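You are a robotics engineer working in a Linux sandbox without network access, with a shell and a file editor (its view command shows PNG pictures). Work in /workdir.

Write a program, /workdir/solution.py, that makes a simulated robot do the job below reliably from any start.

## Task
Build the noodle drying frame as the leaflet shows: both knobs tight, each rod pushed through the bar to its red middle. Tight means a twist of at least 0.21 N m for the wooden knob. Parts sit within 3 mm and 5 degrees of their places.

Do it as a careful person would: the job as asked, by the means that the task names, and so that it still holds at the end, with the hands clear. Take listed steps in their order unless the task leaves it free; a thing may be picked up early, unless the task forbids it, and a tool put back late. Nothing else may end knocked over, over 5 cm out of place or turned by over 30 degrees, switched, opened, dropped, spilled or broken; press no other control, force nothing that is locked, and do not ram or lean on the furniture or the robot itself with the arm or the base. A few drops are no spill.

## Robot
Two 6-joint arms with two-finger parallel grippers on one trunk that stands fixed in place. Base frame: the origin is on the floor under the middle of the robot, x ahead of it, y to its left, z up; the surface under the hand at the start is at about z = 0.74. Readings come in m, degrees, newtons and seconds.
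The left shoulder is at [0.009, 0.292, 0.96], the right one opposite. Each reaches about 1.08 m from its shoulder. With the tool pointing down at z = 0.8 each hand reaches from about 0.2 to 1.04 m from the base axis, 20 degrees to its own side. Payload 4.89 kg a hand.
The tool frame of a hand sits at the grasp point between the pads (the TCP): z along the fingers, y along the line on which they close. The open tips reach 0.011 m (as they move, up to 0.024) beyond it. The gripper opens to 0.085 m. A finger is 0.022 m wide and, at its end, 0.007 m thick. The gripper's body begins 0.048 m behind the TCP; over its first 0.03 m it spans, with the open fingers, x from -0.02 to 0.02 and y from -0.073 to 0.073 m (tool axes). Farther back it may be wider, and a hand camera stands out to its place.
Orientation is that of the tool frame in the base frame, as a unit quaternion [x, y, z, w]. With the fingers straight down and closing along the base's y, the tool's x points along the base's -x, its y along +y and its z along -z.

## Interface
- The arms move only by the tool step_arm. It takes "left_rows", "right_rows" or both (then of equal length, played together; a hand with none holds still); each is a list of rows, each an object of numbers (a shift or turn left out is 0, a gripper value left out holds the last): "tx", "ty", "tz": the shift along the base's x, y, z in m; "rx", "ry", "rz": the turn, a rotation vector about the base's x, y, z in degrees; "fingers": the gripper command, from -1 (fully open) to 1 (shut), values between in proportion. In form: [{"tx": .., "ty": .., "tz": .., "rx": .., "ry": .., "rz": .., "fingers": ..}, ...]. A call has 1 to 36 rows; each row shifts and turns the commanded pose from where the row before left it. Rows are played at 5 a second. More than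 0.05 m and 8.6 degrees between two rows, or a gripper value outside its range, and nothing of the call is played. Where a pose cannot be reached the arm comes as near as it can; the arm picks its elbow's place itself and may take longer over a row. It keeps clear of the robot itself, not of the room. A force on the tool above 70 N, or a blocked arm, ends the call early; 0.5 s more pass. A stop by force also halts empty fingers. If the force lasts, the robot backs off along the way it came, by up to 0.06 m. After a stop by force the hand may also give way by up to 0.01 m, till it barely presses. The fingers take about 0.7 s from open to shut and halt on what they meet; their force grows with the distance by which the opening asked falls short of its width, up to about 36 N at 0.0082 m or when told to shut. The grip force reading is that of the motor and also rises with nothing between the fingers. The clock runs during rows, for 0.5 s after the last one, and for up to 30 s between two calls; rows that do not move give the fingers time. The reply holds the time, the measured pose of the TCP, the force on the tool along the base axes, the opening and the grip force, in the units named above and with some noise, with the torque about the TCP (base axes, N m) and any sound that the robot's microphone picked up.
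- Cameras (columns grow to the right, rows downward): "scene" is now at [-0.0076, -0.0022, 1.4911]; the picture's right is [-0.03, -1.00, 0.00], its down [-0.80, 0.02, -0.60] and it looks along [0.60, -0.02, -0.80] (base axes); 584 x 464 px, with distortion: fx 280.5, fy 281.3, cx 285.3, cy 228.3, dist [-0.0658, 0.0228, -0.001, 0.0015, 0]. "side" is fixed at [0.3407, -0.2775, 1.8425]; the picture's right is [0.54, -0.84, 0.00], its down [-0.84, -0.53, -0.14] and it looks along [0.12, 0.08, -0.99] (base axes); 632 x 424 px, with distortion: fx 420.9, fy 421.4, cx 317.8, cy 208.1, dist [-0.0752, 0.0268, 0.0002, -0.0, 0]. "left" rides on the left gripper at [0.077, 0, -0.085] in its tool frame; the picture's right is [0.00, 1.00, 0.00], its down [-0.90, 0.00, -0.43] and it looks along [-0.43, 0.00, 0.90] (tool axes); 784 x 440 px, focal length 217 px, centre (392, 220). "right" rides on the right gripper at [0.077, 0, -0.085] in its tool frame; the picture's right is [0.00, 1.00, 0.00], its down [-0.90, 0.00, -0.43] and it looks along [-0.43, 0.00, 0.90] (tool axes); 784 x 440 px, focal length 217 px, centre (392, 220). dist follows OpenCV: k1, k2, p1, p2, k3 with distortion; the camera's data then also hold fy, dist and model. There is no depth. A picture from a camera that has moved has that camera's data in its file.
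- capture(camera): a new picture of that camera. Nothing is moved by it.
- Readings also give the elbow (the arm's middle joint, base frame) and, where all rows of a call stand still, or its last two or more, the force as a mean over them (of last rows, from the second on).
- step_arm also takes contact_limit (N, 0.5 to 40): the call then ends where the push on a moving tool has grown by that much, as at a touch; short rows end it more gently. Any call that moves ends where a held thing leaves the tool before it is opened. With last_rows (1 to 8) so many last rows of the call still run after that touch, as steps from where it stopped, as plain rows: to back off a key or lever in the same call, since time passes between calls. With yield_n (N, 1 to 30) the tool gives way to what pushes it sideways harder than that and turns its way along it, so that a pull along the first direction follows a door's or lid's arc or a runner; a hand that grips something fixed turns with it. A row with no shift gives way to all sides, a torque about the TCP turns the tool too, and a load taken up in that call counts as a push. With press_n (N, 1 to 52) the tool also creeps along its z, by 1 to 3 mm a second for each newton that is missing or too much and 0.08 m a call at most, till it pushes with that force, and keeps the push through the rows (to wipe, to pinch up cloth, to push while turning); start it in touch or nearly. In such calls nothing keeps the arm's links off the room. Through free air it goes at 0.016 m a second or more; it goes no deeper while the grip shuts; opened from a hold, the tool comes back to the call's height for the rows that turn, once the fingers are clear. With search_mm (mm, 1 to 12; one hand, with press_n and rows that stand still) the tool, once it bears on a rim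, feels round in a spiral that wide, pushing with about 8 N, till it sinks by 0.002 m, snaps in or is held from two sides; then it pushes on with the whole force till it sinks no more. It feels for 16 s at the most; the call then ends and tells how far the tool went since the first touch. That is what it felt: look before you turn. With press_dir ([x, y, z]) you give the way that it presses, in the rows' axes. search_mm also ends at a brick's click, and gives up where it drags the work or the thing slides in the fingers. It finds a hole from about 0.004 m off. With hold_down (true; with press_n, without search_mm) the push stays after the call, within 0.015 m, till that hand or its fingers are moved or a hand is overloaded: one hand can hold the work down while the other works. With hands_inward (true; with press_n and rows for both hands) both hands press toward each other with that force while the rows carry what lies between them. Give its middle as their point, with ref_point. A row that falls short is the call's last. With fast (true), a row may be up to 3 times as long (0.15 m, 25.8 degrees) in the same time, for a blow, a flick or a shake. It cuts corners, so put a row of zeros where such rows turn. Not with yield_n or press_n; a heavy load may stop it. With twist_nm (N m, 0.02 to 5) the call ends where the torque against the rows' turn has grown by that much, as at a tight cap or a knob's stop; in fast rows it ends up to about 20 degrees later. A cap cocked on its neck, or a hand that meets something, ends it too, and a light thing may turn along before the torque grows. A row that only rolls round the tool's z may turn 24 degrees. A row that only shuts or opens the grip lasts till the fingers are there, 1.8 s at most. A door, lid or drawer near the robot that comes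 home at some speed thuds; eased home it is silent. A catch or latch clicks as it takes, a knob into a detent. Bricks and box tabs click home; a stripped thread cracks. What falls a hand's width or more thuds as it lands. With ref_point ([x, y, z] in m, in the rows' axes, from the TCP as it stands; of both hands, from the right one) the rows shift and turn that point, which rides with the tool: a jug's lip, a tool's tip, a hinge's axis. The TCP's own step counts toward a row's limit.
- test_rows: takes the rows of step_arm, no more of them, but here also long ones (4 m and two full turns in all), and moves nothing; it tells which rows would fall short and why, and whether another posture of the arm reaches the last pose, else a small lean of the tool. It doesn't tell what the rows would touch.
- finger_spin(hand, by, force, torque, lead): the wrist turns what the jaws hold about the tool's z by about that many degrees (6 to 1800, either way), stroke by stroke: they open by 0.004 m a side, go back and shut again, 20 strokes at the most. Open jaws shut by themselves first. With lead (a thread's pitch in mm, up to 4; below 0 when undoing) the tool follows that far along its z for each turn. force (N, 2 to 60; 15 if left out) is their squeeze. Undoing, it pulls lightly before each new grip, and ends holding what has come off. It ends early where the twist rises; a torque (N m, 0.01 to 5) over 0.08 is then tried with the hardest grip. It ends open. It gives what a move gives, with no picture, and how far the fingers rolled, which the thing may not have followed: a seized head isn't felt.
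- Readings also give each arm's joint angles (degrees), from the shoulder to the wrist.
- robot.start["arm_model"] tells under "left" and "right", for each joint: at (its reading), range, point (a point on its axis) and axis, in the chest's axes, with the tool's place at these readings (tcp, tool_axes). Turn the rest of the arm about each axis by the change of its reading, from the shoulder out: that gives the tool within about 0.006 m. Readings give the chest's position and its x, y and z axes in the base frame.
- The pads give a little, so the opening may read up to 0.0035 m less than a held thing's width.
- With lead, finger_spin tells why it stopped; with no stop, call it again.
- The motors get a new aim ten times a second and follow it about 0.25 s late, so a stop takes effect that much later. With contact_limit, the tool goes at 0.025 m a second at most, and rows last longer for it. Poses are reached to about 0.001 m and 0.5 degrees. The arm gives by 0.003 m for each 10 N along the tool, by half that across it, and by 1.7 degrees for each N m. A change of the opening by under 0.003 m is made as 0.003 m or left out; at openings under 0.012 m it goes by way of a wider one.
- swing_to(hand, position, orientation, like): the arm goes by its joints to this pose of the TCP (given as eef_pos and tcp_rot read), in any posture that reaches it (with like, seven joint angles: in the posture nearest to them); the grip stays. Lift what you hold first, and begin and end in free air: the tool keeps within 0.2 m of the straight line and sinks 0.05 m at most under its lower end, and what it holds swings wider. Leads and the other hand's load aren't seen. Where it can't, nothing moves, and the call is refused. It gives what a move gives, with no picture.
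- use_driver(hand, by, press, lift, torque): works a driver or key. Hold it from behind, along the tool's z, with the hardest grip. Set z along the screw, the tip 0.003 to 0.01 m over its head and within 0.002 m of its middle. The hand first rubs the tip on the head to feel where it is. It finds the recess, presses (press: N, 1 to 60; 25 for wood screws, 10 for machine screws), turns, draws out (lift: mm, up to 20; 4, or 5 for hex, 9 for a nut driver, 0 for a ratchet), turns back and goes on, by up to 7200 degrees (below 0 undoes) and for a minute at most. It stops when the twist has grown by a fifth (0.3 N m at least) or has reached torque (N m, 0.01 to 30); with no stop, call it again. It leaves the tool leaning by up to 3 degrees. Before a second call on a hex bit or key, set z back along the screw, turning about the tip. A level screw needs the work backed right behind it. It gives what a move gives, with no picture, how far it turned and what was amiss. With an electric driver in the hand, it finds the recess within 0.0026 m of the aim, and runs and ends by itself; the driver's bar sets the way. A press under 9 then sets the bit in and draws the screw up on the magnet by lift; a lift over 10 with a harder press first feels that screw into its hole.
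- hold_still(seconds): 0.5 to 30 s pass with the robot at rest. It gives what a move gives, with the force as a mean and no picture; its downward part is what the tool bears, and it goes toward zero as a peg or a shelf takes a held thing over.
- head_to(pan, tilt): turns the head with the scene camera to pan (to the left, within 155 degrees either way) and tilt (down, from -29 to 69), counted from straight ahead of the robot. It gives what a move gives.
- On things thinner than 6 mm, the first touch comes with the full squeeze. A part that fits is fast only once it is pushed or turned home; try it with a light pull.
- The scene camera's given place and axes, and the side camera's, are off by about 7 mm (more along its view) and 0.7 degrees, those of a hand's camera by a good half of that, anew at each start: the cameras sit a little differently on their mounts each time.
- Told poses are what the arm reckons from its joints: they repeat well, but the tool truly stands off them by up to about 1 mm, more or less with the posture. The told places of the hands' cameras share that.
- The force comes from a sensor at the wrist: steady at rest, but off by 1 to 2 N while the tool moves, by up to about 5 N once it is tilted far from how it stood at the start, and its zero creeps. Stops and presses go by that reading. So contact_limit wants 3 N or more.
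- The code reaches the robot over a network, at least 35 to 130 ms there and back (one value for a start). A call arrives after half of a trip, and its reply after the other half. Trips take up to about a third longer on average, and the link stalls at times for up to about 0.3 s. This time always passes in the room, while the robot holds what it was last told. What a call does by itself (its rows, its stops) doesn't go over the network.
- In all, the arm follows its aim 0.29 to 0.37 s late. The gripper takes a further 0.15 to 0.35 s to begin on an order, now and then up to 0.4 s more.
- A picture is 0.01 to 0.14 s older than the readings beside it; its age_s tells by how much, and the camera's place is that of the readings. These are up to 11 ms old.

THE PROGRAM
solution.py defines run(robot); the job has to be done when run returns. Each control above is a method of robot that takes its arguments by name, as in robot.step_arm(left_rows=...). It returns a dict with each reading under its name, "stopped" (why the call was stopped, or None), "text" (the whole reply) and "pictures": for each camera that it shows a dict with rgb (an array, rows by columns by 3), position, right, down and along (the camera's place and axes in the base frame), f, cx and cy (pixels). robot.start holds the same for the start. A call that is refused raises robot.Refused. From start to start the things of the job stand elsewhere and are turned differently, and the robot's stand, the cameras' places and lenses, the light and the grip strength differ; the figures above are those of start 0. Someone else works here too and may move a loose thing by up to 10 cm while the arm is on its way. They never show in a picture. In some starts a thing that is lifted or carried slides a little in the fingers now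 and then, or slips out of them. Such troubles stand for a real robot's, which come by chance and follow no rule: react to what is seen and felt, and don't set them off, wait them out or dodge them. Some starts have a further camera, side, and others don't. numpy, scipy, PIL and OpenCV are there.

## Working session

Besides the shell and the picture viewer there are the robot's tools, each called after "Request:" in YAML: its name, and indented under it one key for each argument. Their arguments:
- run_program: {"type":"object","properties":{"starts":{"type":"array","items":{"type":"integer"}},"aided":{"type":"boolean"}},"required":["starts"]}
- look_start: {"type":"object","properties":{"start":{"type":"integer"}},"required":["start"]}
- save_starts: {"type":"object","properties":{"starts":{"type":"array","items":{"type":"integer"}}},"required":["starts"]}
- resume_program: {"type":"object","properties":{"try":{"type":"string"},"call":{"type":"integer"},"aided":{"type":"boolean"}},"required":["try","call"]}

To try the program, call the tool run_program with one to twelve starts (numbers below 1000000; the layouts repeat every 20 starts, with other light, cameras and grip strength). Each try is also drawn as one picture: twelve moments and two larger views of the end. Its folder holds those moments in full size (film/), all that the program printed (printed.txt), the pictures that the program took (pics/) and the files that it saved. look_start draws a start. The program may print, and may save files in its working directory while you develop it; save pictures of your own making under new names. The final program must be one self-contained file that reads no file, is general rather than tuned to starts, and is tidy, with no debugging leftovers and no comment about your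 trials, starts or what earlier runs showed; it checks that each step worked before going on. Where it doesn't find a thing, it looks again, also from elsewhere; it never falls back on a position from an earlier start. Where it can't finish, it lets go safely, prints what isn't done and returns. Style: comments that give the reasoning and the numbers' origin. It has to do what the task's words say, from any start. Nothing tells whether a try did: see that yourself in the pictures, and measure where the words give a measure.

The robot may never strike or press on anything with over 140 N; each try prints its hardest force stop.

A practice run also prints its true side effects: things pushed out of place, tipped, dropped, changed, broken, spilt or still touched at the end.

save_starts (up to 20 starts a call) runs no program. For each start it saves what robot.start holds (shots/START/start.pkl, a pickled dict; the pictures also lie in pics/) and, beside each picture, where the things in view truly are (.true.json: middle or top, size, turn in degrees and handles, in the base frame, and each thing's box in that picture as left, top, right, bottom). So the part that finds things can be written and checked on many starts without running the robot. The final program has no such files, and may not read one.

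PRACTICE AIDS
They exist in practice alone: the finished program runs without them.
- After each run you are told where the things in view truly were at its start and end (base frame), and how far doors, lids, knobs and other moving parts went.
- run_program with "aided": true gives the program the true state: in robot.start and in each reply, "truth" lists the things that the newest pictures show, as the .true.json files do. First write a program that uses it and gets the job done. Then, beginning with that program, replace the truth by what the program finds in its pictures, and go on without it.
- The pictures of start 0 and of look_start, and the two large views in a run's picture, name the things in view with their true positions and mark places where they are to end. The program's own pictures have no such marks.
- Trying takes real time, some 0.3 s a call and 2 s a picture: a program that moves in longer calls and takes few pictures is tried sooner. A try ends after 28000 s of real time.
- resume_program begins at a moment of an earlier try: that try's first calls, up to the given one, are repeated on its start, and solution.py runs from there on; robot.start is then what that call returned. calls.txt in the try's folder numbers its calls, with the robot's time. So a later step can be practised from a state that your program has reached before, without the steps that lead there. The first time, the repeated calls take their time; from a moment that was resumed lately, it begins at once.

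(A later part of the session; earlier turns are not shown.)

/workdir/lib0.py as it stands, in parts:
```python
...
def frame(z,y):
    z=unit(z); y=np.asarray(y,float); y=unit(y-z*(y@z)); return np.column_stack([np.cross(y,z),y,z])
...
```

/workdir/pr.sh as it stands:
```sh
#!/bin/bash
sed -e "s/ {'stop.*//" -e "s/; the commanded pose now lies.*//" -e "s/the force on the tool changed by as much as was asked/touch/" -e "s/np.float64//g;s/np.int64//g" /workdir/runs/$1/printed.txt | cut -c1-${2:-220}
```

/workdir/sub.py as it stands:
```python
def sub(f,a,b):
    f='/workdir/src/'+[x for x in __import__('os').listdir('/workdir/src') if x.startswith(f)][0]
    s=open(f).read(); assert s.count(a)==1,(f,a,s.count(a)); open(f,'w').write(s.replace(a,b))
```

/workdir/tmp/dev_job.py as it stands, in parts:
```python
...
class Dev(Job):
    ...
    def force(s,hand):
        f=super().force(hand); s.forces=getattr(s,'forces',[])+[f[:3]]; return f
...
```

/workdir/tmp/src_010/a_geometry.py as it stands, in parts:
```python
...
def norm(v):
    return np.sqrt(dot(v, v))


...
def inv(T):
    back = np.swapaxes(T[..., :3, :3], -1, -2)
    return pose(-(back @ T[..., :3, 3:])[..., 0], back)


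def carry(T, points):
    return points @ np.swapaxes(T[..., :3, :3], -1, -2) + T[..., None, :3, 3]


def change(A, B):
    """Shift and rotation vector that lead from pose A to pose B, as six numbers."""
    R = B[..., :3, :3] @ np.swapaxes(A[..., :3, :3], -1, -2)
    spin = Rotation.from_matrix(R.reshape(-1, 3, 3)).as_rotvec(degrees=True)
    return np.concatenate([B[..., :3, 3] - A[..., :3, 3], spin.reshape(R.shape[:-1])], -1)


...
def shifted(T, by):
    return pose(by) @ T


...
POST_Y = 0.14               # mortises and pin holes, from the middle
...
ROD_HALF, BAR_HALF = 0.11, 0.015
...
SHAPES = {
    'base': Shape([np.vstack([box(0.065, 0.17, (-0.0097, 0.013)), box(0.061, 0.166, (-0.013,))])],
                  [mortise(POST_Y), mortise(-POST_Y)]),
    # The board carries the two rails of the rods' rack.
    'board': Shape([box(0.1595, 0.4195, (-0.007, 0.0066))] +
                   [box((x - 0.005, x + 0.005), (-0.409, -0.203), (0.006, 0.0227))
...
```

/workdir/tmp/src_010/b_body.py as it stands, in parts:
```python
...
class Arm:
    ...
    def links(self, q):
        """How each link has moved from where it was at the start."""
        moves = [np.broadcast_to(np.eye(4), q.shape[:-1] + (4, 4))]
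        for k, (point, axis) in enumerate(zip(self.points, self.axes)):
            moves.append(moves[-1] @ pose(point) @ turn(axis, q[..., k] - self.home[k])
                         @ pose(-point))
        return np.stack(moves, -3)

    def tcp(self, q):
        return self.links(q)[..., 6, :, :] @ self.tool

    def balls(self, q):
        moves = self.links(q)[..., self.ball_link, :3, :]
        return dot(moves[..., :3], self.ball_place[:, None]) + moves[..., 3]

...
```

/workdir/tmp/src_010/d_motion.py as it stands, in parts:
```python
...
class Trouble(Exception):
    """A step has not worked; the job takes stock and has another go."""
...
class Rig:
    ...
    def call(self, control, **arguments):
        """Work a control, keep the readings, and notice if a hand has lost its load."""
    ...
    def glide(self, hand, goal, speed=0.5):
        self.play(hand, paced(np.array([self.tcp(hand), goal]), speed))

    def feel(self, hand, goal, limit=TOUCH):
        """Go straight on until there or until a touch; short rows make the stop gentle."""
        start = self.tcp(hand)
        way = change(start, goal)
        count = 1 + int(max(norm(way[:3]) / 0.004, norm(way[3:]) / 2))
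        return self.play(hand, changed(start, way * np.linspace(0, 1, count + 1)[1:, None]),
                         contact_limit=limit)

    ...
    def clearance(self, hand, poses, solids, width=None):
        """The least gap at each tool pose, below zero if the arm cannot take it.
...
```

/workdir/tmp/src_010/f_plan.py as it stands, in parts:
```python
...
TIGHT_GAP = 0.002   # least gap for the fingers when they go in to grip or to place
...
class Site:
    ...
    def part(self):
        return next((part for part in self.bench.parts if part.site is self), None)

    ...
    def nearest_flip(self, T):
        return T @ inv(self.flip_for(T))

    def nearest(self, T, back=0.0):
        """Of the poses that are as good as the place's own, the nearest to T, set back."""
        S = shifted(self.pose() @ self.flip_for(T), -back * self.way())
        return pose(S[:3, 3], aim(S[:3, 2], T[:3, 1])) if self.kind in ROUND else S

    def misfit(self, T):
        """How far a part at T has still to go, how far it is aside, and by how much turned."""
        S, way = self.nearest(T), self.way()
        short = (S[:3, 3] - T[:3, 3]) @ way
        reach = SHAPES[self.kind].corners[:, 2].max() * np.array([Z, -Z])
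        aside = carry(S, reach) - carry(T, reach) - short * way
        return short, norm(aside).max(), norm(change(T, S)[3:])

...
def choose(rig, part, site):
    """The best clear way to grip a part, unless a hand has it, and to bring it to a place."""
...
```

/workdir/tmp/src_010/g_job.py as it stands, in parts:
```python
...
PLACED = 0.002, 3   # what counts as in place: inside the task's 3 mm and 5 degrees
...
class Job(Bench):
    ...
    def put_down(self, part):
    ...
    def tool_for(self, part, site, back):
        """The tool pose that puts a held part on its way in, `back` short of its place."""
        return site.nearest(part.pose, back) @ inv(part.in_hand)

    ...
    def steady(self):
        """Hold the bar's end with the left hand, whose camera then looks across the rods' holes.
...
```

```bash
cd /workdir && ./pr.sh 010_start108 170 | head -150
```

```text
table 0.7385601859334723
   base 0.93 2197 
   board 0.87 1137 
   leaflet 0.99 95 
   bar 0.89 1738 err [ 0.9 -0.4 -1. ] tilt 0/90.1
   post 0.84 1008 err [ 0.3 -0.1 -1.6] tilt 90/89.9
   post 0.85 861 err [ 0.4  0.  -1.5] tilt 90/90.0
   rod 0.82 719 err [-0.  -0.5 -0.1] tilt 90/90.0
   rod 0.77 642 err [-0.1 -0.6 -0.1] tilt 90/89.9
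   rod 0.83 615 err [-0.  -0.6 -0.3] tilt 90/89.9
   rod 0.79 596 err [-0.1 -0.7 -0.2] tilt 90/89.9
   rod 0.78 600 err [-0.1 -0.7 -0.3] tilt 90/90.1
   rod 0.84 607 err [-0.  -0.8 -0.4] tilt 90/90.3
   knob 0.95 608 err [ 0.9 -0.6 -1.8] tilt 180/178.2
   knob 0.91 427 err [ 0.7 -0.5 -0.8] tilt 0/0.6
#22 t=56 cpu=20 === post at -140 mm
  #22 pick post left w32+24 hold [-14.   0.  17.] pick z[-0.77  0.02 -0.64] place z[ 0.65 -0.   -0.76] at [ 0.455 -0.14   0.884]
    #24 look l post m0.92 n106 err [-0.4  0.  -1.3] tilt 90/90.1  moved 0.8 0.2
    #30 look l post(held) m0.88 n79 err [-0.6  0.2 -1.7] tilt 90/90.3 misfit -63.5 468.6 90.6 moved 0.2 0.4
    #33 look lr post(held) m0.86 n167 err [-0.3 -0.4 -0.6] tilt 2/1.5 misfit 47.9 3.2 1.2 moved 2.0 1.3
    #36 look lr post(held) m0.90 n170 err [ 0.2 -0.9 -0.8] tilt 1/0.6 misfit 24.6 1.3 0.4 moved 0.1 0.1
    #39 look lr post(held) m0.93 n167 err [ 0.3 -0.9 -0.3] tilt 1/0.5 misfit 25.1 0.9 0.3 moved 0.1 0.1
      #42 step_arm stopped: stopped in row 9 (left hand): touch
    #42 look lr post(held) m0.94 n144 err [-0.3 -0.7  0.3] tilt 0/0.4 misfit 0.7 0.5 0.2 moved 0.4 0.2
    #46 look lr post m0.93 n198 err [ 0.2 -0.5 -0. ] tilt 0/0.1 misfit 0.4 1.4 0.4 moved 0.6 0.5
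#49 t=119 cpu=24 === post at +140 mm
  #49 pick post left w32+24 hold [-16.   0.   9.] pick z[-0.5  -0.01 -0.87] place z[ 0.87 -0.   -0.5 ] at [0.455 0.139 0.883]
    #51 look l post m0.93 n129 err [ 0.1  0.2 -1.5] tilt 90/90.2  moved 0.3 0.2
    #57 look l post(held) m0.87 n88 err [ 1.  -0.1 -1.9] tilt 90/90.1 misfit -63.8 294.9 90.3 moved 0.6 0.4
    #60 look lr post(held) m0.85 n161 err [ 1.3  0.2 -0.2] tilt 0/0.3 misfit 49.8 1.4 0.5 moved 0.6 0.5
    #63 look lr post(held) m0.88 n172 err [ 0.5  0.2 -0.1] tilt 1/0.8 misfit 24.9 1.5 0.7 moved 0.7 0.4
    #66 look lr post(held) m0.90 n172 err [ 0.4  0.1 -0.5] tilt 0/0.3 misfit 24.5 0.5 0.2 moved 0.2 0.1
      #69 step_arm stopped: stopped in row 9 (left hand): touch
    #69 look lr post(held) m0.98 n148 err [ 0.2  0.  -0.5] tilt 0/0.2 misfit 0.5 1.0 0.4 moved 0.8 0.3
    #73 look lr post m0.93 n207 err [ 0.1 -0.1 -0.8] tilt 0/0.1 misfit 0.2 0.8 0.3 moved 0.4 0.1
#76 t=166 cpu=28 === bar
  #76 pick bar right w30+24 hold [ 0. 16. -0.] pick z[ 0.03 -0.   -1.  ] place z[ 0. -0. -1.] at [0.455 0.    0.983]
    #78 look r bar m1.00 n148 err [ 0.3 -0.7 -0.6] tilt 0/90.1  moved 0.8 0.1
    #84 look r bar(held) m0.98 n69 err [ 0.2 -0.9 -0.8] tilt 1/90.1 misfit -161.6 146.5 1.7 moved 0.3 0.4
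    #88 look lr bar(held) m0.82 n246 err [-0.  -0.  -1.7] tilt 1/89.7 misfit 65.3 1.4 0.5 moved 0.9 0.2
    #91 look lr bar(held) m0.78 n229 err [ 0.3 -0.7 -1. ] tilt 1/90.3 misfit 41.1 1.2 0.6 moved 0.6 0.1
    #94 look lr bar(held) m0.79 n229 err [-0.7 -0.6 -0.2] tilt 1/90.4 misfit 41.8 1.7 0.4 moved 0.2 0.2
    #97 look lr bar(held) m0.78 n230 err [-0.9 -0.4 -0.2] tilt 1/89.9 misfit 40.7 1.5 0.4 moved 0.2 0.2
    #100 look lr bar(held) m0.76 n226 err [ 0.2 -0.5 -0.8] tilt 1/89.9 misfit 41.1 2.2 0.5 moved 0.1 0.2
    #103 look lr bar(held) m0.76 n229 err [-0.8 -0.4 -0.4] tilt 1/89.9 misfit 40.5 1.5 0.4 moved 0.1 0.2
      #106 step_arm stopped: stopped in row 13 (right hand): touch
    #106 look lr bar(held) m0.86 n343 err [-0.4  0.2 -0.7] tilt 1/90.0 misfit 0.2 1.0 0.3 moved 0.4 0.5
    #110 look lr bar m0.88 n448 err [-0.2  0.2 -1.2] tilt 0/89.9 misfit -0.3 1.4 0.8 moved 0.6 0.6
#113 t=223 cpu=34 === knob at -140 mm
    #118 seek knob True m0.86 n225 err [ 0.3  0.3 -1.7] tilt 180/180.0
    #122 seek knob True m0.88 n151 err [-0.1  0.5 -0.3] tilt 0/0.0
  #122 pick knob left w31+24 hold [ 0.  0. 21.] pick z[-0. -0. -1.] place z[ 0. -0. -1.] at [ 0.454 -0.139  1.013]
    #123 look l knob m0.99 n65 err [-0.1  0.6 -0.5] tilt 0/0.0  moved 0.2 0.1
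the fingers have missed the knob
#130 t=260 --- take stock
    #134 base m0.78 n367 err [ 0.2 -0.4 -0.6] tilt 0/0.3
    gone [('knob', (0.02), (71))]
    #134 look lr post m0.93 n225 err [ 0.2 -0.7 -0.4] tilt 0/0.2 misfit -0.1 0.9 0.2 moved 0.1 0.0
    #134 look lr post m0.99 n207 err [ 0.2 -0.1 -1.1] tilt 0/0.2 misfit -0.3 0.7 0.5 moved 0.1 0.0
    #134 look lr bar m0.93 n596 err [-0.2  0.  -0.8] tilt 0/90.0 misfit -0.1 0.6 0.5 moved 0.1 0.0
    gone [('knob', (0.01), (71))]
#138 t=281 cpu=37 === knob at -140 mm
    #142 seek knob True m0.98 n137 err [ 0.2  1.1 -0.4] tilt 0/0.0
    #146 seek knob True m0.78 n149 err [-0.   0.3 -0.6] tilt 0/0.0
  #146 pick knob left w31+24 hold [ 3.  1. 21.] pick z[-0.17 -0.04 -0.98] place z[-0.17  0.02 -0.99] at [ 0.455 -0.14   1.013]
    #147 look l knob m0.99 n69 err [ 0.1  0.8 -1. ] tilt 0/0.0  moved 0.7 0.0
    #153 look l knob(held) m0.74 n64 err [ 0.   0.7 -1. ] tilt 0/0.2 misfit -190.4 340.9 0.5 moved 0.4 0.3
    #156 look lr knob(held) m0.82 n123 err [ 0.2 -0.2 -1.2] tilt 1/0.7 misfit 39.5 1.1 0.4 moved 0.8 0.1
    #159 look lr knob(held) m0.88 n122 err [-0.4 -0.6 -0.8] tilt 1/0.2 misfit 14.2 0.6 0.2 moved 0.3 0.2
      #162 step_arm stopped: stopped in row 5 (left hand): touch
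    #162 look lr knob(held) m0.85 n127 err [-0.1 -0.3 -0.4] tilt 0/0.2 misfit 5.4 0.1 0.2 moved 0.1 0.2
      #170 finger_spin stopped: None {'fingers rolled': 720.0, 'strokes': 6}
      #172 finger_spin stopped: None {'fingers rolled': 720.0, 'strokes': 6}
      #174 finger_spin stopped: the twist at the wrist rose to the torque asked for {'fingers rolled': 654.0, 'strokes': 6}
    #176 look l knob m0.93 n60 err [-0.1  0.4 -0.6] tilt 0/0.3 misfit -0.9 0.9 0.0 moved 1.0 0.0
#177 t=525 cpu=45 === knob at +140 mm
    #182 seek knob True m0.86 n225 err [ 0.3  0.3 -1.4] tilt 180/180.0
  #182 pick knob left w31+13 hold [  0.   0. -11.] pick z[ 0.  0. -1.] place z[ 0. -0. -1.] at [0.62  0.32  0.768]
    #183 look l knob m0.86 n111 err [ 0.7 -0.1 -1.7] tilt 180/179.9  moved 0.6 0.2
    #189 look l knob(held) m0.76 n97 err [ 0.  -0.3 -1.6] tilt 180/179.7 misfit -205.3 243.6 179.6 moved 1.0 0.3
    #191 look l knob(held) m0.82 n97 err [-0.1 -0.2 -2.1] tilt 180/179.8 misfit -208.2 242.9 179.6 moved 0.6 0.1
      #194 step_arm stopped: stopped in row 6 (left hand): touch
    #196 look l knob m0.86 n111 err [ 0.  -0.2 -2.8] tilt 180/179.8  moved 0.2 0.1
#197 t=563 cpu=48 === knob at +140 mm
    #203 seek knob True m0.92 n224 err [-0.3  0.4 -1.7] tilt 180/180.0
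  #203 pick knob left w31+24 hold [-14.   0.  -8.] pick z[-0.87  0.   -0.5 ] place z[-0.   -0.77 -0.64] at [0.62  0.32  0.768]
    #204 look l knob m0.95 n121 err [-0.6  0.1 -1.6] tilt 180/179.6  moved 0.5 0.4
    #210 look l knob(held) m0.88 n109 err [-1.2  0.  -0.9] tilt 180/178.8 misfit -190.3 244.6 178.6 moved 0.3 0.8
    #212 look l knob(held) m0.85 n107 err [-0.5 -1.1 -1.2] tilt 69/69.6 misfit -208.5 254.4 69.7 moved 0.4 0.3
      #215 step_arm stopped: stopped in row 5 (left hand): touch
    #217 look l knob m0.92 n113 err [ 0.4 -2.5 -1.2] tilt 68/69.9  moved 3.4 3.9
#218 t=607 cpu=50 === knob at +140 mm
    #223 seek knob True m0.79 n199 err [ 0.1  0.2 -0.6] tilt 68/69.6
  #223 pick knob left w31+24 hold [-12.   0.  10.] pick z[ 0.02  0.33 -0.94] place z[-0.   -0.77 -0.64] at [0.62  0.32  0.768]
    #224 look l knob m0.79 n80 err [ 0.6  0.7 -0.9] tilt 68/69.6  moved 0.7 0.3
    #230 look l knob(held) m0.73 n66 err [ 0.2  1.8 -1.5] tilt 69/69.7 misfit -190.7 255.6 69.8 moved 0.2 0.3
    #232 look l knob(held) m0.84 n66 err [-0.6 -2.2 -0.9] tilt 1/0.6 misfit -207.3 242.2 0.7 moved 2.2 0.4
      #235 step_arm stopped: stopped in row 5 (left hand): touch
    #237 look l knob m0.82 n84 err [ 0.4 -3.  -1.4] tilt 0/0.3  moved 0.9 0.1
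#238 t=646 cpu=52 === knob at +140 mm
    #243 seek knob True m0.95 n151 err [ 0.3  0.7 -0.3] tilt 0/0.0
  #243 pick knob left w31+24 hold [ 0.  0. 21.] pick z[-0. -0. -1.] place z[ 0. -0. -1.] at [0.454 0.141 1.013]
    #244 look l knob m0.99 n65 err [ 0.7  0.6 -0.4] tilt 0/0.0  moved 0.5 0.0
    #250 look l knob(held) m0.80 n53 err [ 0.3  0.2 -1.6] tilt 0/0.4 misfit -189.8 244.8 0.6 moved 0.5 0.1
    #253 look lr knob(held) m0.88 n134 err [ 0.   0.3 -1.2] tilt 0/0.8 misfit 38.7 2.2 0.7 moved 0.7 0.0
    #256 look lr knob(held) m0.87 n116 err [ 0.6  0.6 -0.1] tilt 1/0.4 misfit 14.8 1.7 0.5 moved 0.9 0.1
    #259 look lr knob(held) m0.84 n115 err [0.5 0.7 0.2] tilt 0/0.2 misfit 14.0 0.7 0.3 moved 0.0 0.1
      #262 step_arm stopped: stopped in row 5 (left hand): touch
    #262 look lr knob(held) m0.84 n114 err [ 0.9  0.6 -0.9] tilt 0/0.8 misfit 5.8 1.4 0.5 moved 0.3 0.1
      #269 finger_spin stopped: None {'fingers rolled': 720.0, 'strokes': 6}
      #271 finger_spin stopped: None {'fingers rolled': 720.0, 'strokes': 6}
      #273 finger_spin stopped: the twist at the wrist rose to the torque asked for {'fingers rolled': 644.0, 'strokes': 6}
    #275 look l knob m0.93 n66 err [-0.1  0.7 -0.7] tilt 0/0.3 misfit -0.1 1.0 0.1 moved 2.2 0.1
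#276 t=876 cpu=57 === rod at +100 mm
    #279 base m0.87 n198 err [ 0.3  0.2 -0.8] tilt 0/0.3
  #282 pick rod right w10+13 hold [-15.   0.  58.] pick z[ 0.5  -0.   -0.87] place z[ 0.5  -0.   -0.86] at [0.455 0.1   0.983]
    #283 look r rod m1.00 n104 err [-0.3 -0.6 -0.2] tilt 90/90.0  moved 0.4 0.0
    #289 look r rod(held) m0.94 n91 err [-0.2 -0.3 -0.1] tilt 90/90.0 misfit -43.2 357.6 0.5 moved 0.9 0.4
    #291 look lr rod(held) m0.88 n170 err [ 0.3 -0.9 -0.8] tilt 90/90.3 misfit 157.9 2.2 0.2 moved 0.9 0.1
    #294 look lr rod(held) m0.84 n170 err [ 0.5 -1.  -0.6] tilt 90/90.4 misfit 132.6 0.7 0.3 moved 0.2 0.1
      forces [0.  0.7 0.8 0.9 0.2 0.3]
    #307 look lr rod(held) m0.85 n98 err [-0.  -0.4 -0.6] tilt 89/89.4 misfit 0.2 1.8 0.9 moved 0.2 0.5
    #311 look lr rod m0.88 n155 err [-0.4 -0.2 -0.3] tilt 90/90.1 misfit 0.3 0.8 0.2 moved 0.8 0.8
#313 t=945 cpu=61 === rod at +60 mm
  #313 pick rod right w10+13 hold [-17.   0. -53.] pick z[ 0.18 -0.   -0.98] place z[ 0.18 -0.   -0.98] at [0.455 0.06  0.983]
    #315 look r rod m0.98 n104 err [-0.2 -0.6 -0.3] tilt 90/89.9  moved 0.3 0.0
    #321 look r rod(held) m0.99 n93 err [-0.1 -0.4 -0.2] tilt 90/89.9 misfit -45.1 351.8 0.3 moved 0.7 0.4
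    #323 look lr rod(held) m0.87 n182 err [-0.4 -0.5 -1.1] tilt 90/89.8 misfit 158.5 1.5 0.3 moved 1.0 0.1
    #326 look lr rod(held) m0.89 n179 err [-0.2 -0.7 -1.5] tilt 90/89.8 misfit 133.3 1.1 0.2 moved 0.3 0.1
    #329 look lr rod(held) m0.88 n180 err [-0.2 -0.8 -1.5] tilt 90/89.8 misfit 133.3 1.2 0.2 moved 0.2 0.0
    #332 look lr rod(held) m0.83 n178 err [-0.4 -0.2 -1.4] tilt 90/89.9 misfit 132.6 1.5 0.3 moved 0.1 0.1
    #335 look lr rod(held) m0.89 n182 err [-0.4 -0.5 -1.1] tilt 90/89.4 misfit 133.5 1.2 0.4 moved 0.2 0.0
      forces [0.  0.9 1.  1.6 1.8 1.1]
    #348 look lr rod(held) m0.95 n131 err [ 0.3  0.1 -0.8] tilt 90/90.4 misfit -0.2 1.3 0.6 moved 0.4 0.6
    #352 look lr rod m0.94 n161 err [ 0.2 -0.3 -0.5] tilt 90/89.9 misfit -0.1 1.4 0.4 moved 0.9 0.4
#354 t=1006 cpu=66 === rod at +20 mm
  #354 pick rod right w10+13 hold [-17.   0. -53.] pick z[ 0.18 -0.   -0.98] place z[ 0.18 -0.   -0.98] at [0.455 0.02  0.983]
    #356 look r rod m0.97 n104 err [-0.2 -0.5 -0.4] tilt 90/89.8  moved 0.3 0.1
    #362 look r rod(held) m1.00 n91 err [-0.3 -0.5 -0.3] tilt 90/89.9 misfit -45.1 346.4 0.4 moved 0.6 0.3
    #364 look lr rod(held) m0.91 n183 err [-0.5 -0.5 -1.3] tilt 87/93.3 misfit 159.7 10.4 3.6 moved 3.0 3.4
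    #367 look lr rod(held) m0.96 n187 err [ 0.  -0.6 -0.9] tilt 90/89.8 misfit 132.1 0.9 0.3 moved 0.3 0.0
      forces [0.  0.5 0.4 0.1 0.5 0.2]
    #380 look lr rod(held) m0.88 n118 err [ 0.3 -0.1 -1.2] tilt 90/90.3 misfit -0.4 1.9 0.7 moved 0.5 0.3
    #384 look lr rod m0.96 n152 err [-0.5 -0.9 -0.4] tilt 90/90.0 misfit -0.5 1.0 0.2 moved 0.8 0.4
#386 t=1059 cpu=69 === rod at -20 mm
  #386 pick rod right w10+13 hold [-17.   0.  53.] pick z[ 0.18 -0.   -0.98] place z[ 0.18 -0.   -0.98] at [ 0.455 -0.02   0.983]
    #388 look r rod m0.95 n104 err [ 0.1 -0.6 -0.5] tilt 90/90.2  moved 0.3 0.0
    #394 look r rod(held) m0.99 n94 err [-0.3 -0.3 -0.6] tilt 90/90.2 misfit -45.5 341.5 0.0 moved 0.5 0.2
    #396 look lr rod(held) m0.90 n186 err [ 0.1 -0.7 -0.4] tilt 90/89.6 misfit 158.9 3.3 0.7 moved 0.9 0.3
    #399 look lr rod(held) m0.93 n187 err [-0.5 -0.1 -1. ] tilt 90/90.6 misfit 132.6 1.5 0.5 moved 0.4 0.0
```

```bash
cd /workdir && ./pr.sh 010_start111 170 | sed -n '/rod at -20/,/rod at -60/p' | head -70; ./pr.sh 010_start105 400 | grep -n "out of reach" 
```

```text
#331 t=986 cpu=59 === rod at -20 mm
  #331 pick rod right w10+13 hold [-16.   0. -56.] pick z[ 0.34 -0.   -0.94] place z[ 0.35  0.   -0.94] at [0.505 0.03  0.983]
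    #333 look r rod m1.00 n104 err [ 0.   0.4 -1. ] tilt 90/90.0  moved 0.1 0.1
    #339 look r rod(held) m0.96 n88 err [-0.4  0.3 -0.4] tilt 90/90.0 misfit -43.5 342.7 0.2 moved 0.2 0.3
    #341 look lr rod(held) m0.97 n181 err [-0.3 -0.2 -0.6] tilt 90/89.9 misfit 157.4 0.7 0.2 moved 0.3 0.1
    #344 look lr rod(held) m0.97 n183 err [ 0.3 -0.1 -0.3] tilt 90/89.9 misfit 132.9 0.6 0.2 moved 0.4 0.0
      #354 step_arm stopped: stopped in row 6 (right hand): touch
      #357 step_arm stopped: stopped in row 4 (right hand): touch
      #360 step_arm stopped: stopped in row 5 (right hand): touch
      #363 step_arm stopped: stopped in row 3 (right hand): touch
      #366 step_arm stopped: stopped in row 3 (right hand): touch
      #369 step_arm stopped: stopped in row 4 (right hand): touch
      #372 step_arm stopped: stopped in row 3 (right hand): touch
      #375 step_arm stopped: stopped in row 4 (right hand): touch
      #378 step_arm stopped: stopped in row 4 (right hand): touch
      #381 step_arm stopped: stopped in row 3 (right hand): touch
      #384 step_arm stopped: stopped in row 3 (right hand): touch
      forces [0.  0.7 1.8 0.3 1.6 1.5 1.1 1.7 1.9 1.6 1.7 1.8 1.2 0.8 1.2]
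the rod sticks
#386 t=1071 --- take stock
    #391 base m0.91 n351 err [ 0.5  0.4 -0.7] tilt 0/0.1
    #391 look lr post m0.98 n154 err [ 0.2  0.4 -0.6] tilt 0/0.2 misfit 0.2 0.4 0.3 moved 0.0 0.0
    #391 look lr post m1.00 n192 err [ 1.3  0.4 -0.6] tilt 0/0.0 misfit -0.0 1.1 0.5 moved 0.1 0.0
    #391 look lr bar m0.95 n290 err [ 0.4  0.3 -0.8] tilt 0/89.9 misfit -0.3 1.0 0.4 moved 0.1 0.0
    #391 look lr knob m0.91 n85 err [ 0.3  0.2 -0. ] tilt 0/0.1 misfit 0.1 0.6 0.0 moved 0.1 0.0
    #391 look lr knob m0.98 n71 err [0.5 0.2 0.2] tilt 0/0.2 misfit 0.3 0.9 0.1 moved 0.2 0.0
    #391 look lr rod m0.87 n107 err [ 0.4  0.3 -0.3] tilt 90/90.1 misfit 0.1 0.8 0.3 moved 0.2 0.0
    #391 look lr rod m0.89 n66 err [ 0.2  0.3 -0.1] tilt 90/90.3 misfit 0.2 0.6 0.3 moved 0.2 0.2
    #391 look lr rod m0.92 n87 err [ 0.6  0.3 -0.2] tilt 90/90.0 misfit -0.2 0.9 0.3 moved 0.2 0.1
#394 t=1096 cpu=65 === rod at -20 mm
    #396 base m0.95 n169 err [ 0.5  0.4 -0.7] tilt 0/0.1
    #400 look lr rod(held) m0.98 n182 err [ 0.4  0.3 -0. ] tilt 89/90.6 misfit 158.0 2.7 0.8 moved 0.3 0.5
    #403 look lr rod(held) m0.98 n183 err [-0.1 -0.  -0.6] tilt 90/89.6 misfit 133.5 1.2 0.4 moved 0.2 0.0
    #406 look lr rod(held) m0.97 n180 err [-0.1  0.5 -0.5] tilt 90/89.7 misfit 133.5 1.1 0.2 moved 0.3 0.1
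    #409 look lr rod(held) m0.96 n181 err [-0.3 -0.2 -0.7] tilt 90/90.2 misfit 132.6 1.3 0.4 moved 0.1 0.0
    #412 look lr rod(held) m0.98 n182 err [-0.3  0.2 -1.1] tilt 90/89.7 misfit 132.7 1.0 0.4 moved 0.1 0.1
      forces [0.  0.7 0.6 1.4 1.9 0.5]
    #425 look lr rod(held) m0.93 n121 err [ 0.2 -0.2 -1. ] tilt 90/90.2 misfit -0.7 1.5 0.6 moved 0.4 0.2
    #429 look lr rod m0.91 n151 err [ 0.   0.6 -0.1] tilt 90/90.0 misfit -0.6 1.0 0.2 moved 0.3 0.2
#431 t=1142 cpu=68 === rod at -60 mm
35:      #73 step_arm stopped: None {'left hand out of reach, approached as far as the arm can': "row 4 (row 4: the arm would meet the robot's body; short by 0.009 m and 0.0 degrees)"}
38:      #74 step_arm stopped: None {'left hand out of reach, approached as far as the arm can': "row 1 (row 1: the arm would meet the robot's body; short by 0.008 m and 1.0 degrees)"}
```

```bash
cd /workdir && cat > tmp/e3.py <<'EOF'
from sub import sub
sub('b', '''    def solids(self, T, width):
        moves''', '''    def folded(self, balls, points):
        """How near the wrist, and points on the hand, come to the arm's own inner links."""
        wrist, upper, radius = self.ball_link > 3, self.ball_link < 3, self.ball_radius
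        hand = norm(points[:, :, None] - balls[:, None, ~wrist]) - radius[~wrist]
        tucked = norm(balls[:, wrist, None] - balls[:, None, upper]) - radius[upper]
        # The robot keeps a gap of its own between its links.
        return np.minimum(hand.min((1, 2)), (tucked.min(2) - radius[wrist]).min(1) - 0.008)

    def solids(self, T, width):
        moves''')
sub('d', '''        inner = arm.ball_link < 4
        folded = norm(points[:, ::12, None] - balls[:, None, inner]) - arm.ball_radius[inner]
''', '')
sub('d', '''folded.min((1, 2)), (spare''', '''arm.folded(balls, points[:, ::12]), (spare''')
sub('e', '''            elif thing is not self.board and not thing.hand:
                raise Trouble(f'the {thing.kind} is not where it was')''', '''            elif thing is self.base:
                raise Trouble('the base is not where it was')''')
sub('f', '''np.where(lean < 20, cost''', '''np.where(lean < 27, cost''')
sub('f', '''        return rig.clearance(hand, poses, solids[hand] + list(also), width).min() > TIGHT_GAP
''', '''        # A grip that has been made already will do as long as nothing touches.
        least = 0.0005 if part.hand else TIGHT_GAP
        return rig.clearance(hand, poses, solids[hand] + list(also), width).min() > least
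''')
sub('f', '''    GRIP = {'post': 0 * X, 'bar': 0 * X, 'knob': 0.005 * Z, 'rod': -0.05 * X}
''', '''    GRIP = {'post': 0 * X, 'bar': 0 * X, 'knob': 0.005 * Z, 'rod': -0.05 * X}
    # Where along its length a part first meets the frame.
    LEADING = {'post': [-0.121], 'bar': [-POST_Y, POST_Y], 'knob': [-0.0155], 'rod': [ROD_HALF]}
''')
sub('f', '''        reach = SHAPES[self.kind].corners[:, 2].max() * np.array([Z, -Z])
        aside = carry(S, reach) - carry(T, reach) - short * way
        return short, norm(aside).max(), norm(change(T, S)[3:])
''', '''        aside = np.cross(self.leading(S) - self.leading(T), way)
        return short, norm(aside).max(), norm(change(T, S)[3:])

    def leading(self, T):
        return carry(self.nearest_flip(T), np.outer(self.LEADING[self.kind], Z))
''')
sub('g', '''        return site.nearest(part.pose, back) @ inv(part.in_hand)
''', '''        goal = site.nearest(part.pose, back)
        # The arm cannot turn by less than about half a degree, so a finer error stays.
        if site.misfit(part.pose)[2] < 0.35:
            goal = shifted(part.pose, (site.leading(goal) - site.leading(part.pose)).mean(0))
        return goal @ inv(part.in_hand)
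''')
sub('g', '''        plan = choose(self, part, site)
        if not plan:
            raise Trouble(f'the {part.kind} cannot be fitted as it is held')
''', '''        plan = choose(self, part, site)
        if not plan:
            self.put_down(part)
            raise Trouble(f'the {part.kind} cannot be fitted as it was held')
''')
sub('g', '''            short, aside, _ = site.misfit(part.pose)
            # The arm itself lands within about half a millimetre.
            if aside < 0.0007 + 0.0002 * k and abs(short - site.length) < 0.003:
''', '''            short, aside, turned = site.misfit(part.pose)
            # The arm lands within about half a millimetre; the chamfers are 1.3 mm or wider.
            if aside < 0.0006 + 0.0002 * k and turned < 0.7 + 0.1 * k \\
                    and abs(short - site.length) < 0.003:
''')
sub('g', '''        free = self.force(hand)
        goal = self.tool_for(rod, site, 0)
        for _ in range(14):
            short = (goal[:3, 3] - self.tcp(hand)[:3, 3]) @ way
            if short < 0.0008:
                return
            step = min(short, 0.02 if short > site.length - 0.035 else 0.045)
            if self.feel(hand, shifted(goal, (step - short) * way), limit=4):
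                self.glide(hand, shifted(self.tcp(hand), -0.002 * way))
            push = self.force(hand)[:3] - free[:3]
            push -= (push @ way) * way
            if norm(push) > 0.8:
                goal = shifted(goal, push / 5000)       # the arm gives by about 1 mm for 5 N
        raise Trouble('the rod sticks')
''', '''        free = self.force(hand)
        goal = self.tool_for(rod, site, 0)
        for _ in range(14):
            short = (goal[:3, 3] - self.tcp(hand)[:3, 3]) @ way
            if short < 0.0008:
                return
            step = min(short, 0.02 if short > site.length - 0.035 else 0.045)
            self.feel(hand, shifted(goal, (step - short) * way), limit=4.5)
            push = self.force(hand) - free
            if push @ way < -8:         # rubbing takes about 2 N
                break
            push -= (push @ way) * way
            if norm(push) > 0.8:
                goal = shifted(goal, push / 5000)       # the arm gives by about 1 mm for 5 N
        raise Trouble('the rod sticks')
''')
sub('d', '''        """Force and torque on the tool at rest, where the sensor is steady."""
        self.call('hold_still', seconds=0.6)
        return np.concatenate([self.state[hand + key] for key in ('_contact_force',
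                                                                  '_wrist_torque')])
''', '''        """The force on the tool at rest, where the sensor is steady."""
        return np.array(self.call('hold_still', seconds=0.6)[hand + '_contact_force'])
''')
EOF
PYTHONPATH=/workdir python3 tmp/e3.py && grep -n "misfit\|\.force(" src/*.py
```

```text
src/e_scene.py:169:            short = thing.site.misfit(thing.pose)[0] * (thing.kind in ROUND)
src/f_plan.py:105:    def misfit(self, T):
src/f_plan.py:120:        if part.site is self or (part.hand and self.misfit(part.pose)[1] < 0.01):
src/g_job.py:87:        short, aside, turned = site.misfit(part.pose)
src/g_job.py:191:            site.entry = shifted(tool, (site.misfit(part.pose)[0] - site.length) * site.way())
src/g_job.py:227:        if site.misfit(part.pose)[2] < 0.35:
src/g_job.py:266:            short, aside, turned = site.misfit(part.pose)
src/g_job.py:283:            short, aside, _ = site.misfit(part.pose)
src/g_job.py:309:        seat, height = site.pose()[:3, 3], max(site.misfit(knob.pose)[0], 0)
src/g_job.py:373:        free = self.force(hand)
src/g_job.py:381:            push = self.force(hand) - free
src/g_job.py:397:            short = site.misfit(rod.pose)[0]
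```

```bash
cd /workdir && cat > tmp/e4.py <<'EOF'
from sub import sub
sub('g', '''        short, aside, turned = site.misfit(part.pose)
        site.checked = (abs(short) < PLACED[0] and aside < 2 * PLACED[0] and turned < PLACED[1]
                        and (site.tight or site.kind != 'knob'))
''', '''        off = norm(change(part.pose, site.nearest(part.pose)).reshape(2, 3))
        site.checked = all(off < PLACED) and (site.tight or site.kind != 'knob')
''')
sub('g', '''PLACED = 0.002, 3   # what''', '''PLACED = 0.0024, 3  # what''')
sub('f', '''        """How far a part at T has still to go, how far it is aside, and by how much turned."""''',
 '''        """How far a part at T has still to go, its leading end is aside, and it is turned."""''')
EOF
PYTHONPATH=/workdir python3 tmp/e4.py && nproc && (python3 mock.py 0 1 2 3 4 5 6 7 8 9 > tmp/m1.txt 2>&1 & python3 mock.py 10 11 12 13 14 15 16 17 18 19 > tmp/m2.txt 2>&1; wait; cat tmp/m1.txt tmp/m2.txt)
```

```text
2
0 done 11 sim 928 calls 250 pics 124 cpu 18
1 done 11 sim 923 calls 249 pics 124 cpu 16
   watch left False [-0.18  0.48  0.42] off 0.60
2 done 11 sim 939 calls 250 pics 124 cpu 19
3 done 11 sim 919 calls 247 pics 124 cpu 17
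4 done 11 sim 915 calls 249 pics 124 cpu 17
5 done 11 sim 1031 calls 291 pics 142 cpu 19
   watch right False [-0.03 -0.33  0.39] off 0.40
6 done 11 sim 917 calls 245 pics 124 cpu 23
7 done 11 sim 1002 calls 277 pics 136 cpu 17
8 done 11 sim 1040 calls 293 pics 144 cpu 19
9 done 11 sim 924 calls 249 pics 124 cpu 16
10 done 11 sim 924 calls 249 pics 124 cpu 17
11 done 11 sim 1004 calls 277 pics 136 cpu 19
12 done 11 sim 938 calls 250 pics 124 cpu 19
13 done 11 sim 931 calls 250 pics 124 cpu 17
14 done 11 sim 922 calls 247 pics 124 cpu 15
15 done 11 sim 927 calls 249 pics 124 cpu 18
16 done 11 sim 925 calls 247 pics 124 cpu 16
17 done 11 sim 979 calls 263 pics 132 cpu 20
18 done 11 sim 922 calls 249 pics 124 cpu 18
19 done 11 sim 931 calls 249 pics 124 cpu 18
```

```bash
cd /workdir && python3 mock.py 2 6 2>&1 | cut -c1-200 | grep -v "rod right"; cat tmp/m1.txt | head -0
```

```text
   post right w32+24 hold [-16.   0. -21.] pick z[-0.5   0.   -0.87] x[-0.9  0.   0.5] place z[ 0.87  0.   -0.5 ] x[-0.5  0.  -0.9] q[ 21.  39. 146. 243. 108.  11.]
   watch left True [0.09 0.19 0.04] off 0.06
   post left w32+24 hold [-16.   0.   9.] pick z[-0.5   0.   -0.87] x[-0.9  0.   0.5] place z[ 0.87  0.   -0.5 ] x[-0.5  0.  -0.9] q[ 37.  33. 135. 222. 121.  20.]
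   watch right True [-0.06 -0.21  0.05] off 0.08
   bar right w30+24 hold [ 0. 16.  0.] pick z[-0. -0. -1.] x[ 0.2 -1.   0. ] place z[-0.  0. -1.] x[-0. -1. -0.] q[ 26.  13.  97. 110.  90. -64.]
   watch left True [-0.2   0.12  0.07] off 0.02
   knob left w31+24 hold [ 5. -3. 20.] pick z[-0.3   0.17 -0.94] x[-0.8  0.5  0.3] place z[ 0.34 -0.   -0.94] x[ 0.9 -0.   0.3] q[  49.   30.   73.  117.  105. -133.]
   watch right True [ 0.06 -0.2   0.04] off 0.08
   knob left w31+24 hold [ 0.  0. 21.] pick z[-0. -0. -1.] x[ 0.3  1.  -0. ] place z[-0. -0. -1.] x[ 1.   0.3 -0. ] q[  23.    8.   97.  105.   90. -142.]
   watch right True [-0.06 -0.2   0.06] off 0.07
2 done 11 sim 940 calls 250 pics 124 cpu 18
   post left w32+24 hold [-14.   0.  77.] pick z[-0.77  0.   -0.64] x[-0.6  0.   0.8] place z[ 0.64  0.   -0.77] x[-0.8  0.  -0.6] q[ 58.  31.  93. 148. 123.  51.]
   watch right False [-0.03 -0.33  0.39] off 0.40
   post left w32+24 hold [-16.   0.   9.] pick z[-0.5   0.   -0.87] x[-0.9  0.   0.5] place z[ 0.87  0.   -0.5 ] x[-0.5  0.  -0.9] q[ 42.  31. 139. 223. 125.  24.]
   watch right True [ 0.09 -0.17  0.15] off 0.11
   bar left w30+24 hold [  0.  15. -62.] pick z[ 0.12 -0.63 -0.77] x[-0.1  0.8 -0.6] place z[ 0.   -0.64 -0.77] x[-0.   0.8 -0.6] q[ 16.   4. 121. 138.  52. -70.]
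no clear way for the left arm
   bar left w30+24 hold [  0.  15. -62.] pick z[ 0.12 -0.63 -0.77] x[-0.1  0.8 -0.6] place z[ 0.   -0.64 -0.77] x[-0.   0.8 -0.6] q[ 16.   4. 121. 138.  52. -70.]
no clear way for the left arm
   bar left w30+24 hold [  0.  15. -62.] pick z[ 0.12 -0.63 -0.77] x[-0.1  0.8 -0.6] place z[ 0.   -0.64 -0.77] x[-0.   0.8 -0.6] q[ 16.   4. 121. 138.  52. -70.]
no clear way for the left arm
   bar left w30+24 hold [  0.  15. -62.] pick z[ 0.12 -0.63 -0.77] x[-0.1  0.8 -0.6] place z[ 0.   -0.64 -0.77] x[-0.   0.8 -0.6] q[ 16.   4. 121. 138.  52. -70.]
no clear way for the left arm
   bar left w30+24 hold [  0.  15. -62.] pick z[ 0.12 -0.63 -0.77] x[-0.1  0.8 -0.6] place z[ 0.   -0.64 -0.77] x[-0.   0.8 -0.6] q[ 16.   4. 121. 138.  52. -70.]
no clear way for the left arm
   bar left w30+24 hold [  0.  15. -62.] pick z[ 0.12 -0.63 -0.77] x[-0.1  0.8 -0.6] place z[ 0.   -0.64 -0.77] x[-0.   0.8 -0.6] q[ 16.   4. 121. 138.  52. -70.]
no clear way for the left arm
   bar left w30+24 hold [  0.  15. -62.] pick z[ 0.12 -0.63 -0.77] x[-0.1  0.8 -0.6] place z[ 0.   -0.64 -0.77] x[-0.   0.8 -0.6] q[ 16.   4. 121. 138.  52. -70.]
no clear way for the left arm
   bar left w30+24 hold [  0.  15. -62.] pick z[ 0.12 -0.63 -0.77] x[-0.1  0.8 -0.6] place z[ 0.   -0.64 -0.77] x[-0.   0.8 -0.6] q[ 16.   4. 121. 138.  52. -70.]
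no clear way for the left arm
   bar left w30+24 hold [  0.  15. -62.] pick z[ 0.12 -0.63 -0.77] x[-0.1  0.8 -0.6] place z[ 0.   -0.64 -0.77] x[-0.   0.8 -0.6] q[ 16.   4. 121. 138.  52. -70.]
no clear way for the left arm
   bar left w30+24 hold [  0.  15. -62.] pick z[ 0.12 -0.63 -0.77] x[-0.1  0.8 -0.6] place z[ 0.   -0.64 -0.77] x[-0.   0.8 -0.6] q[ 16.   4. 121. 138.  52. -70.]
no clear way for the left arm
6 done 2 sim 261 calls 80 pics 49 cpu 21
```

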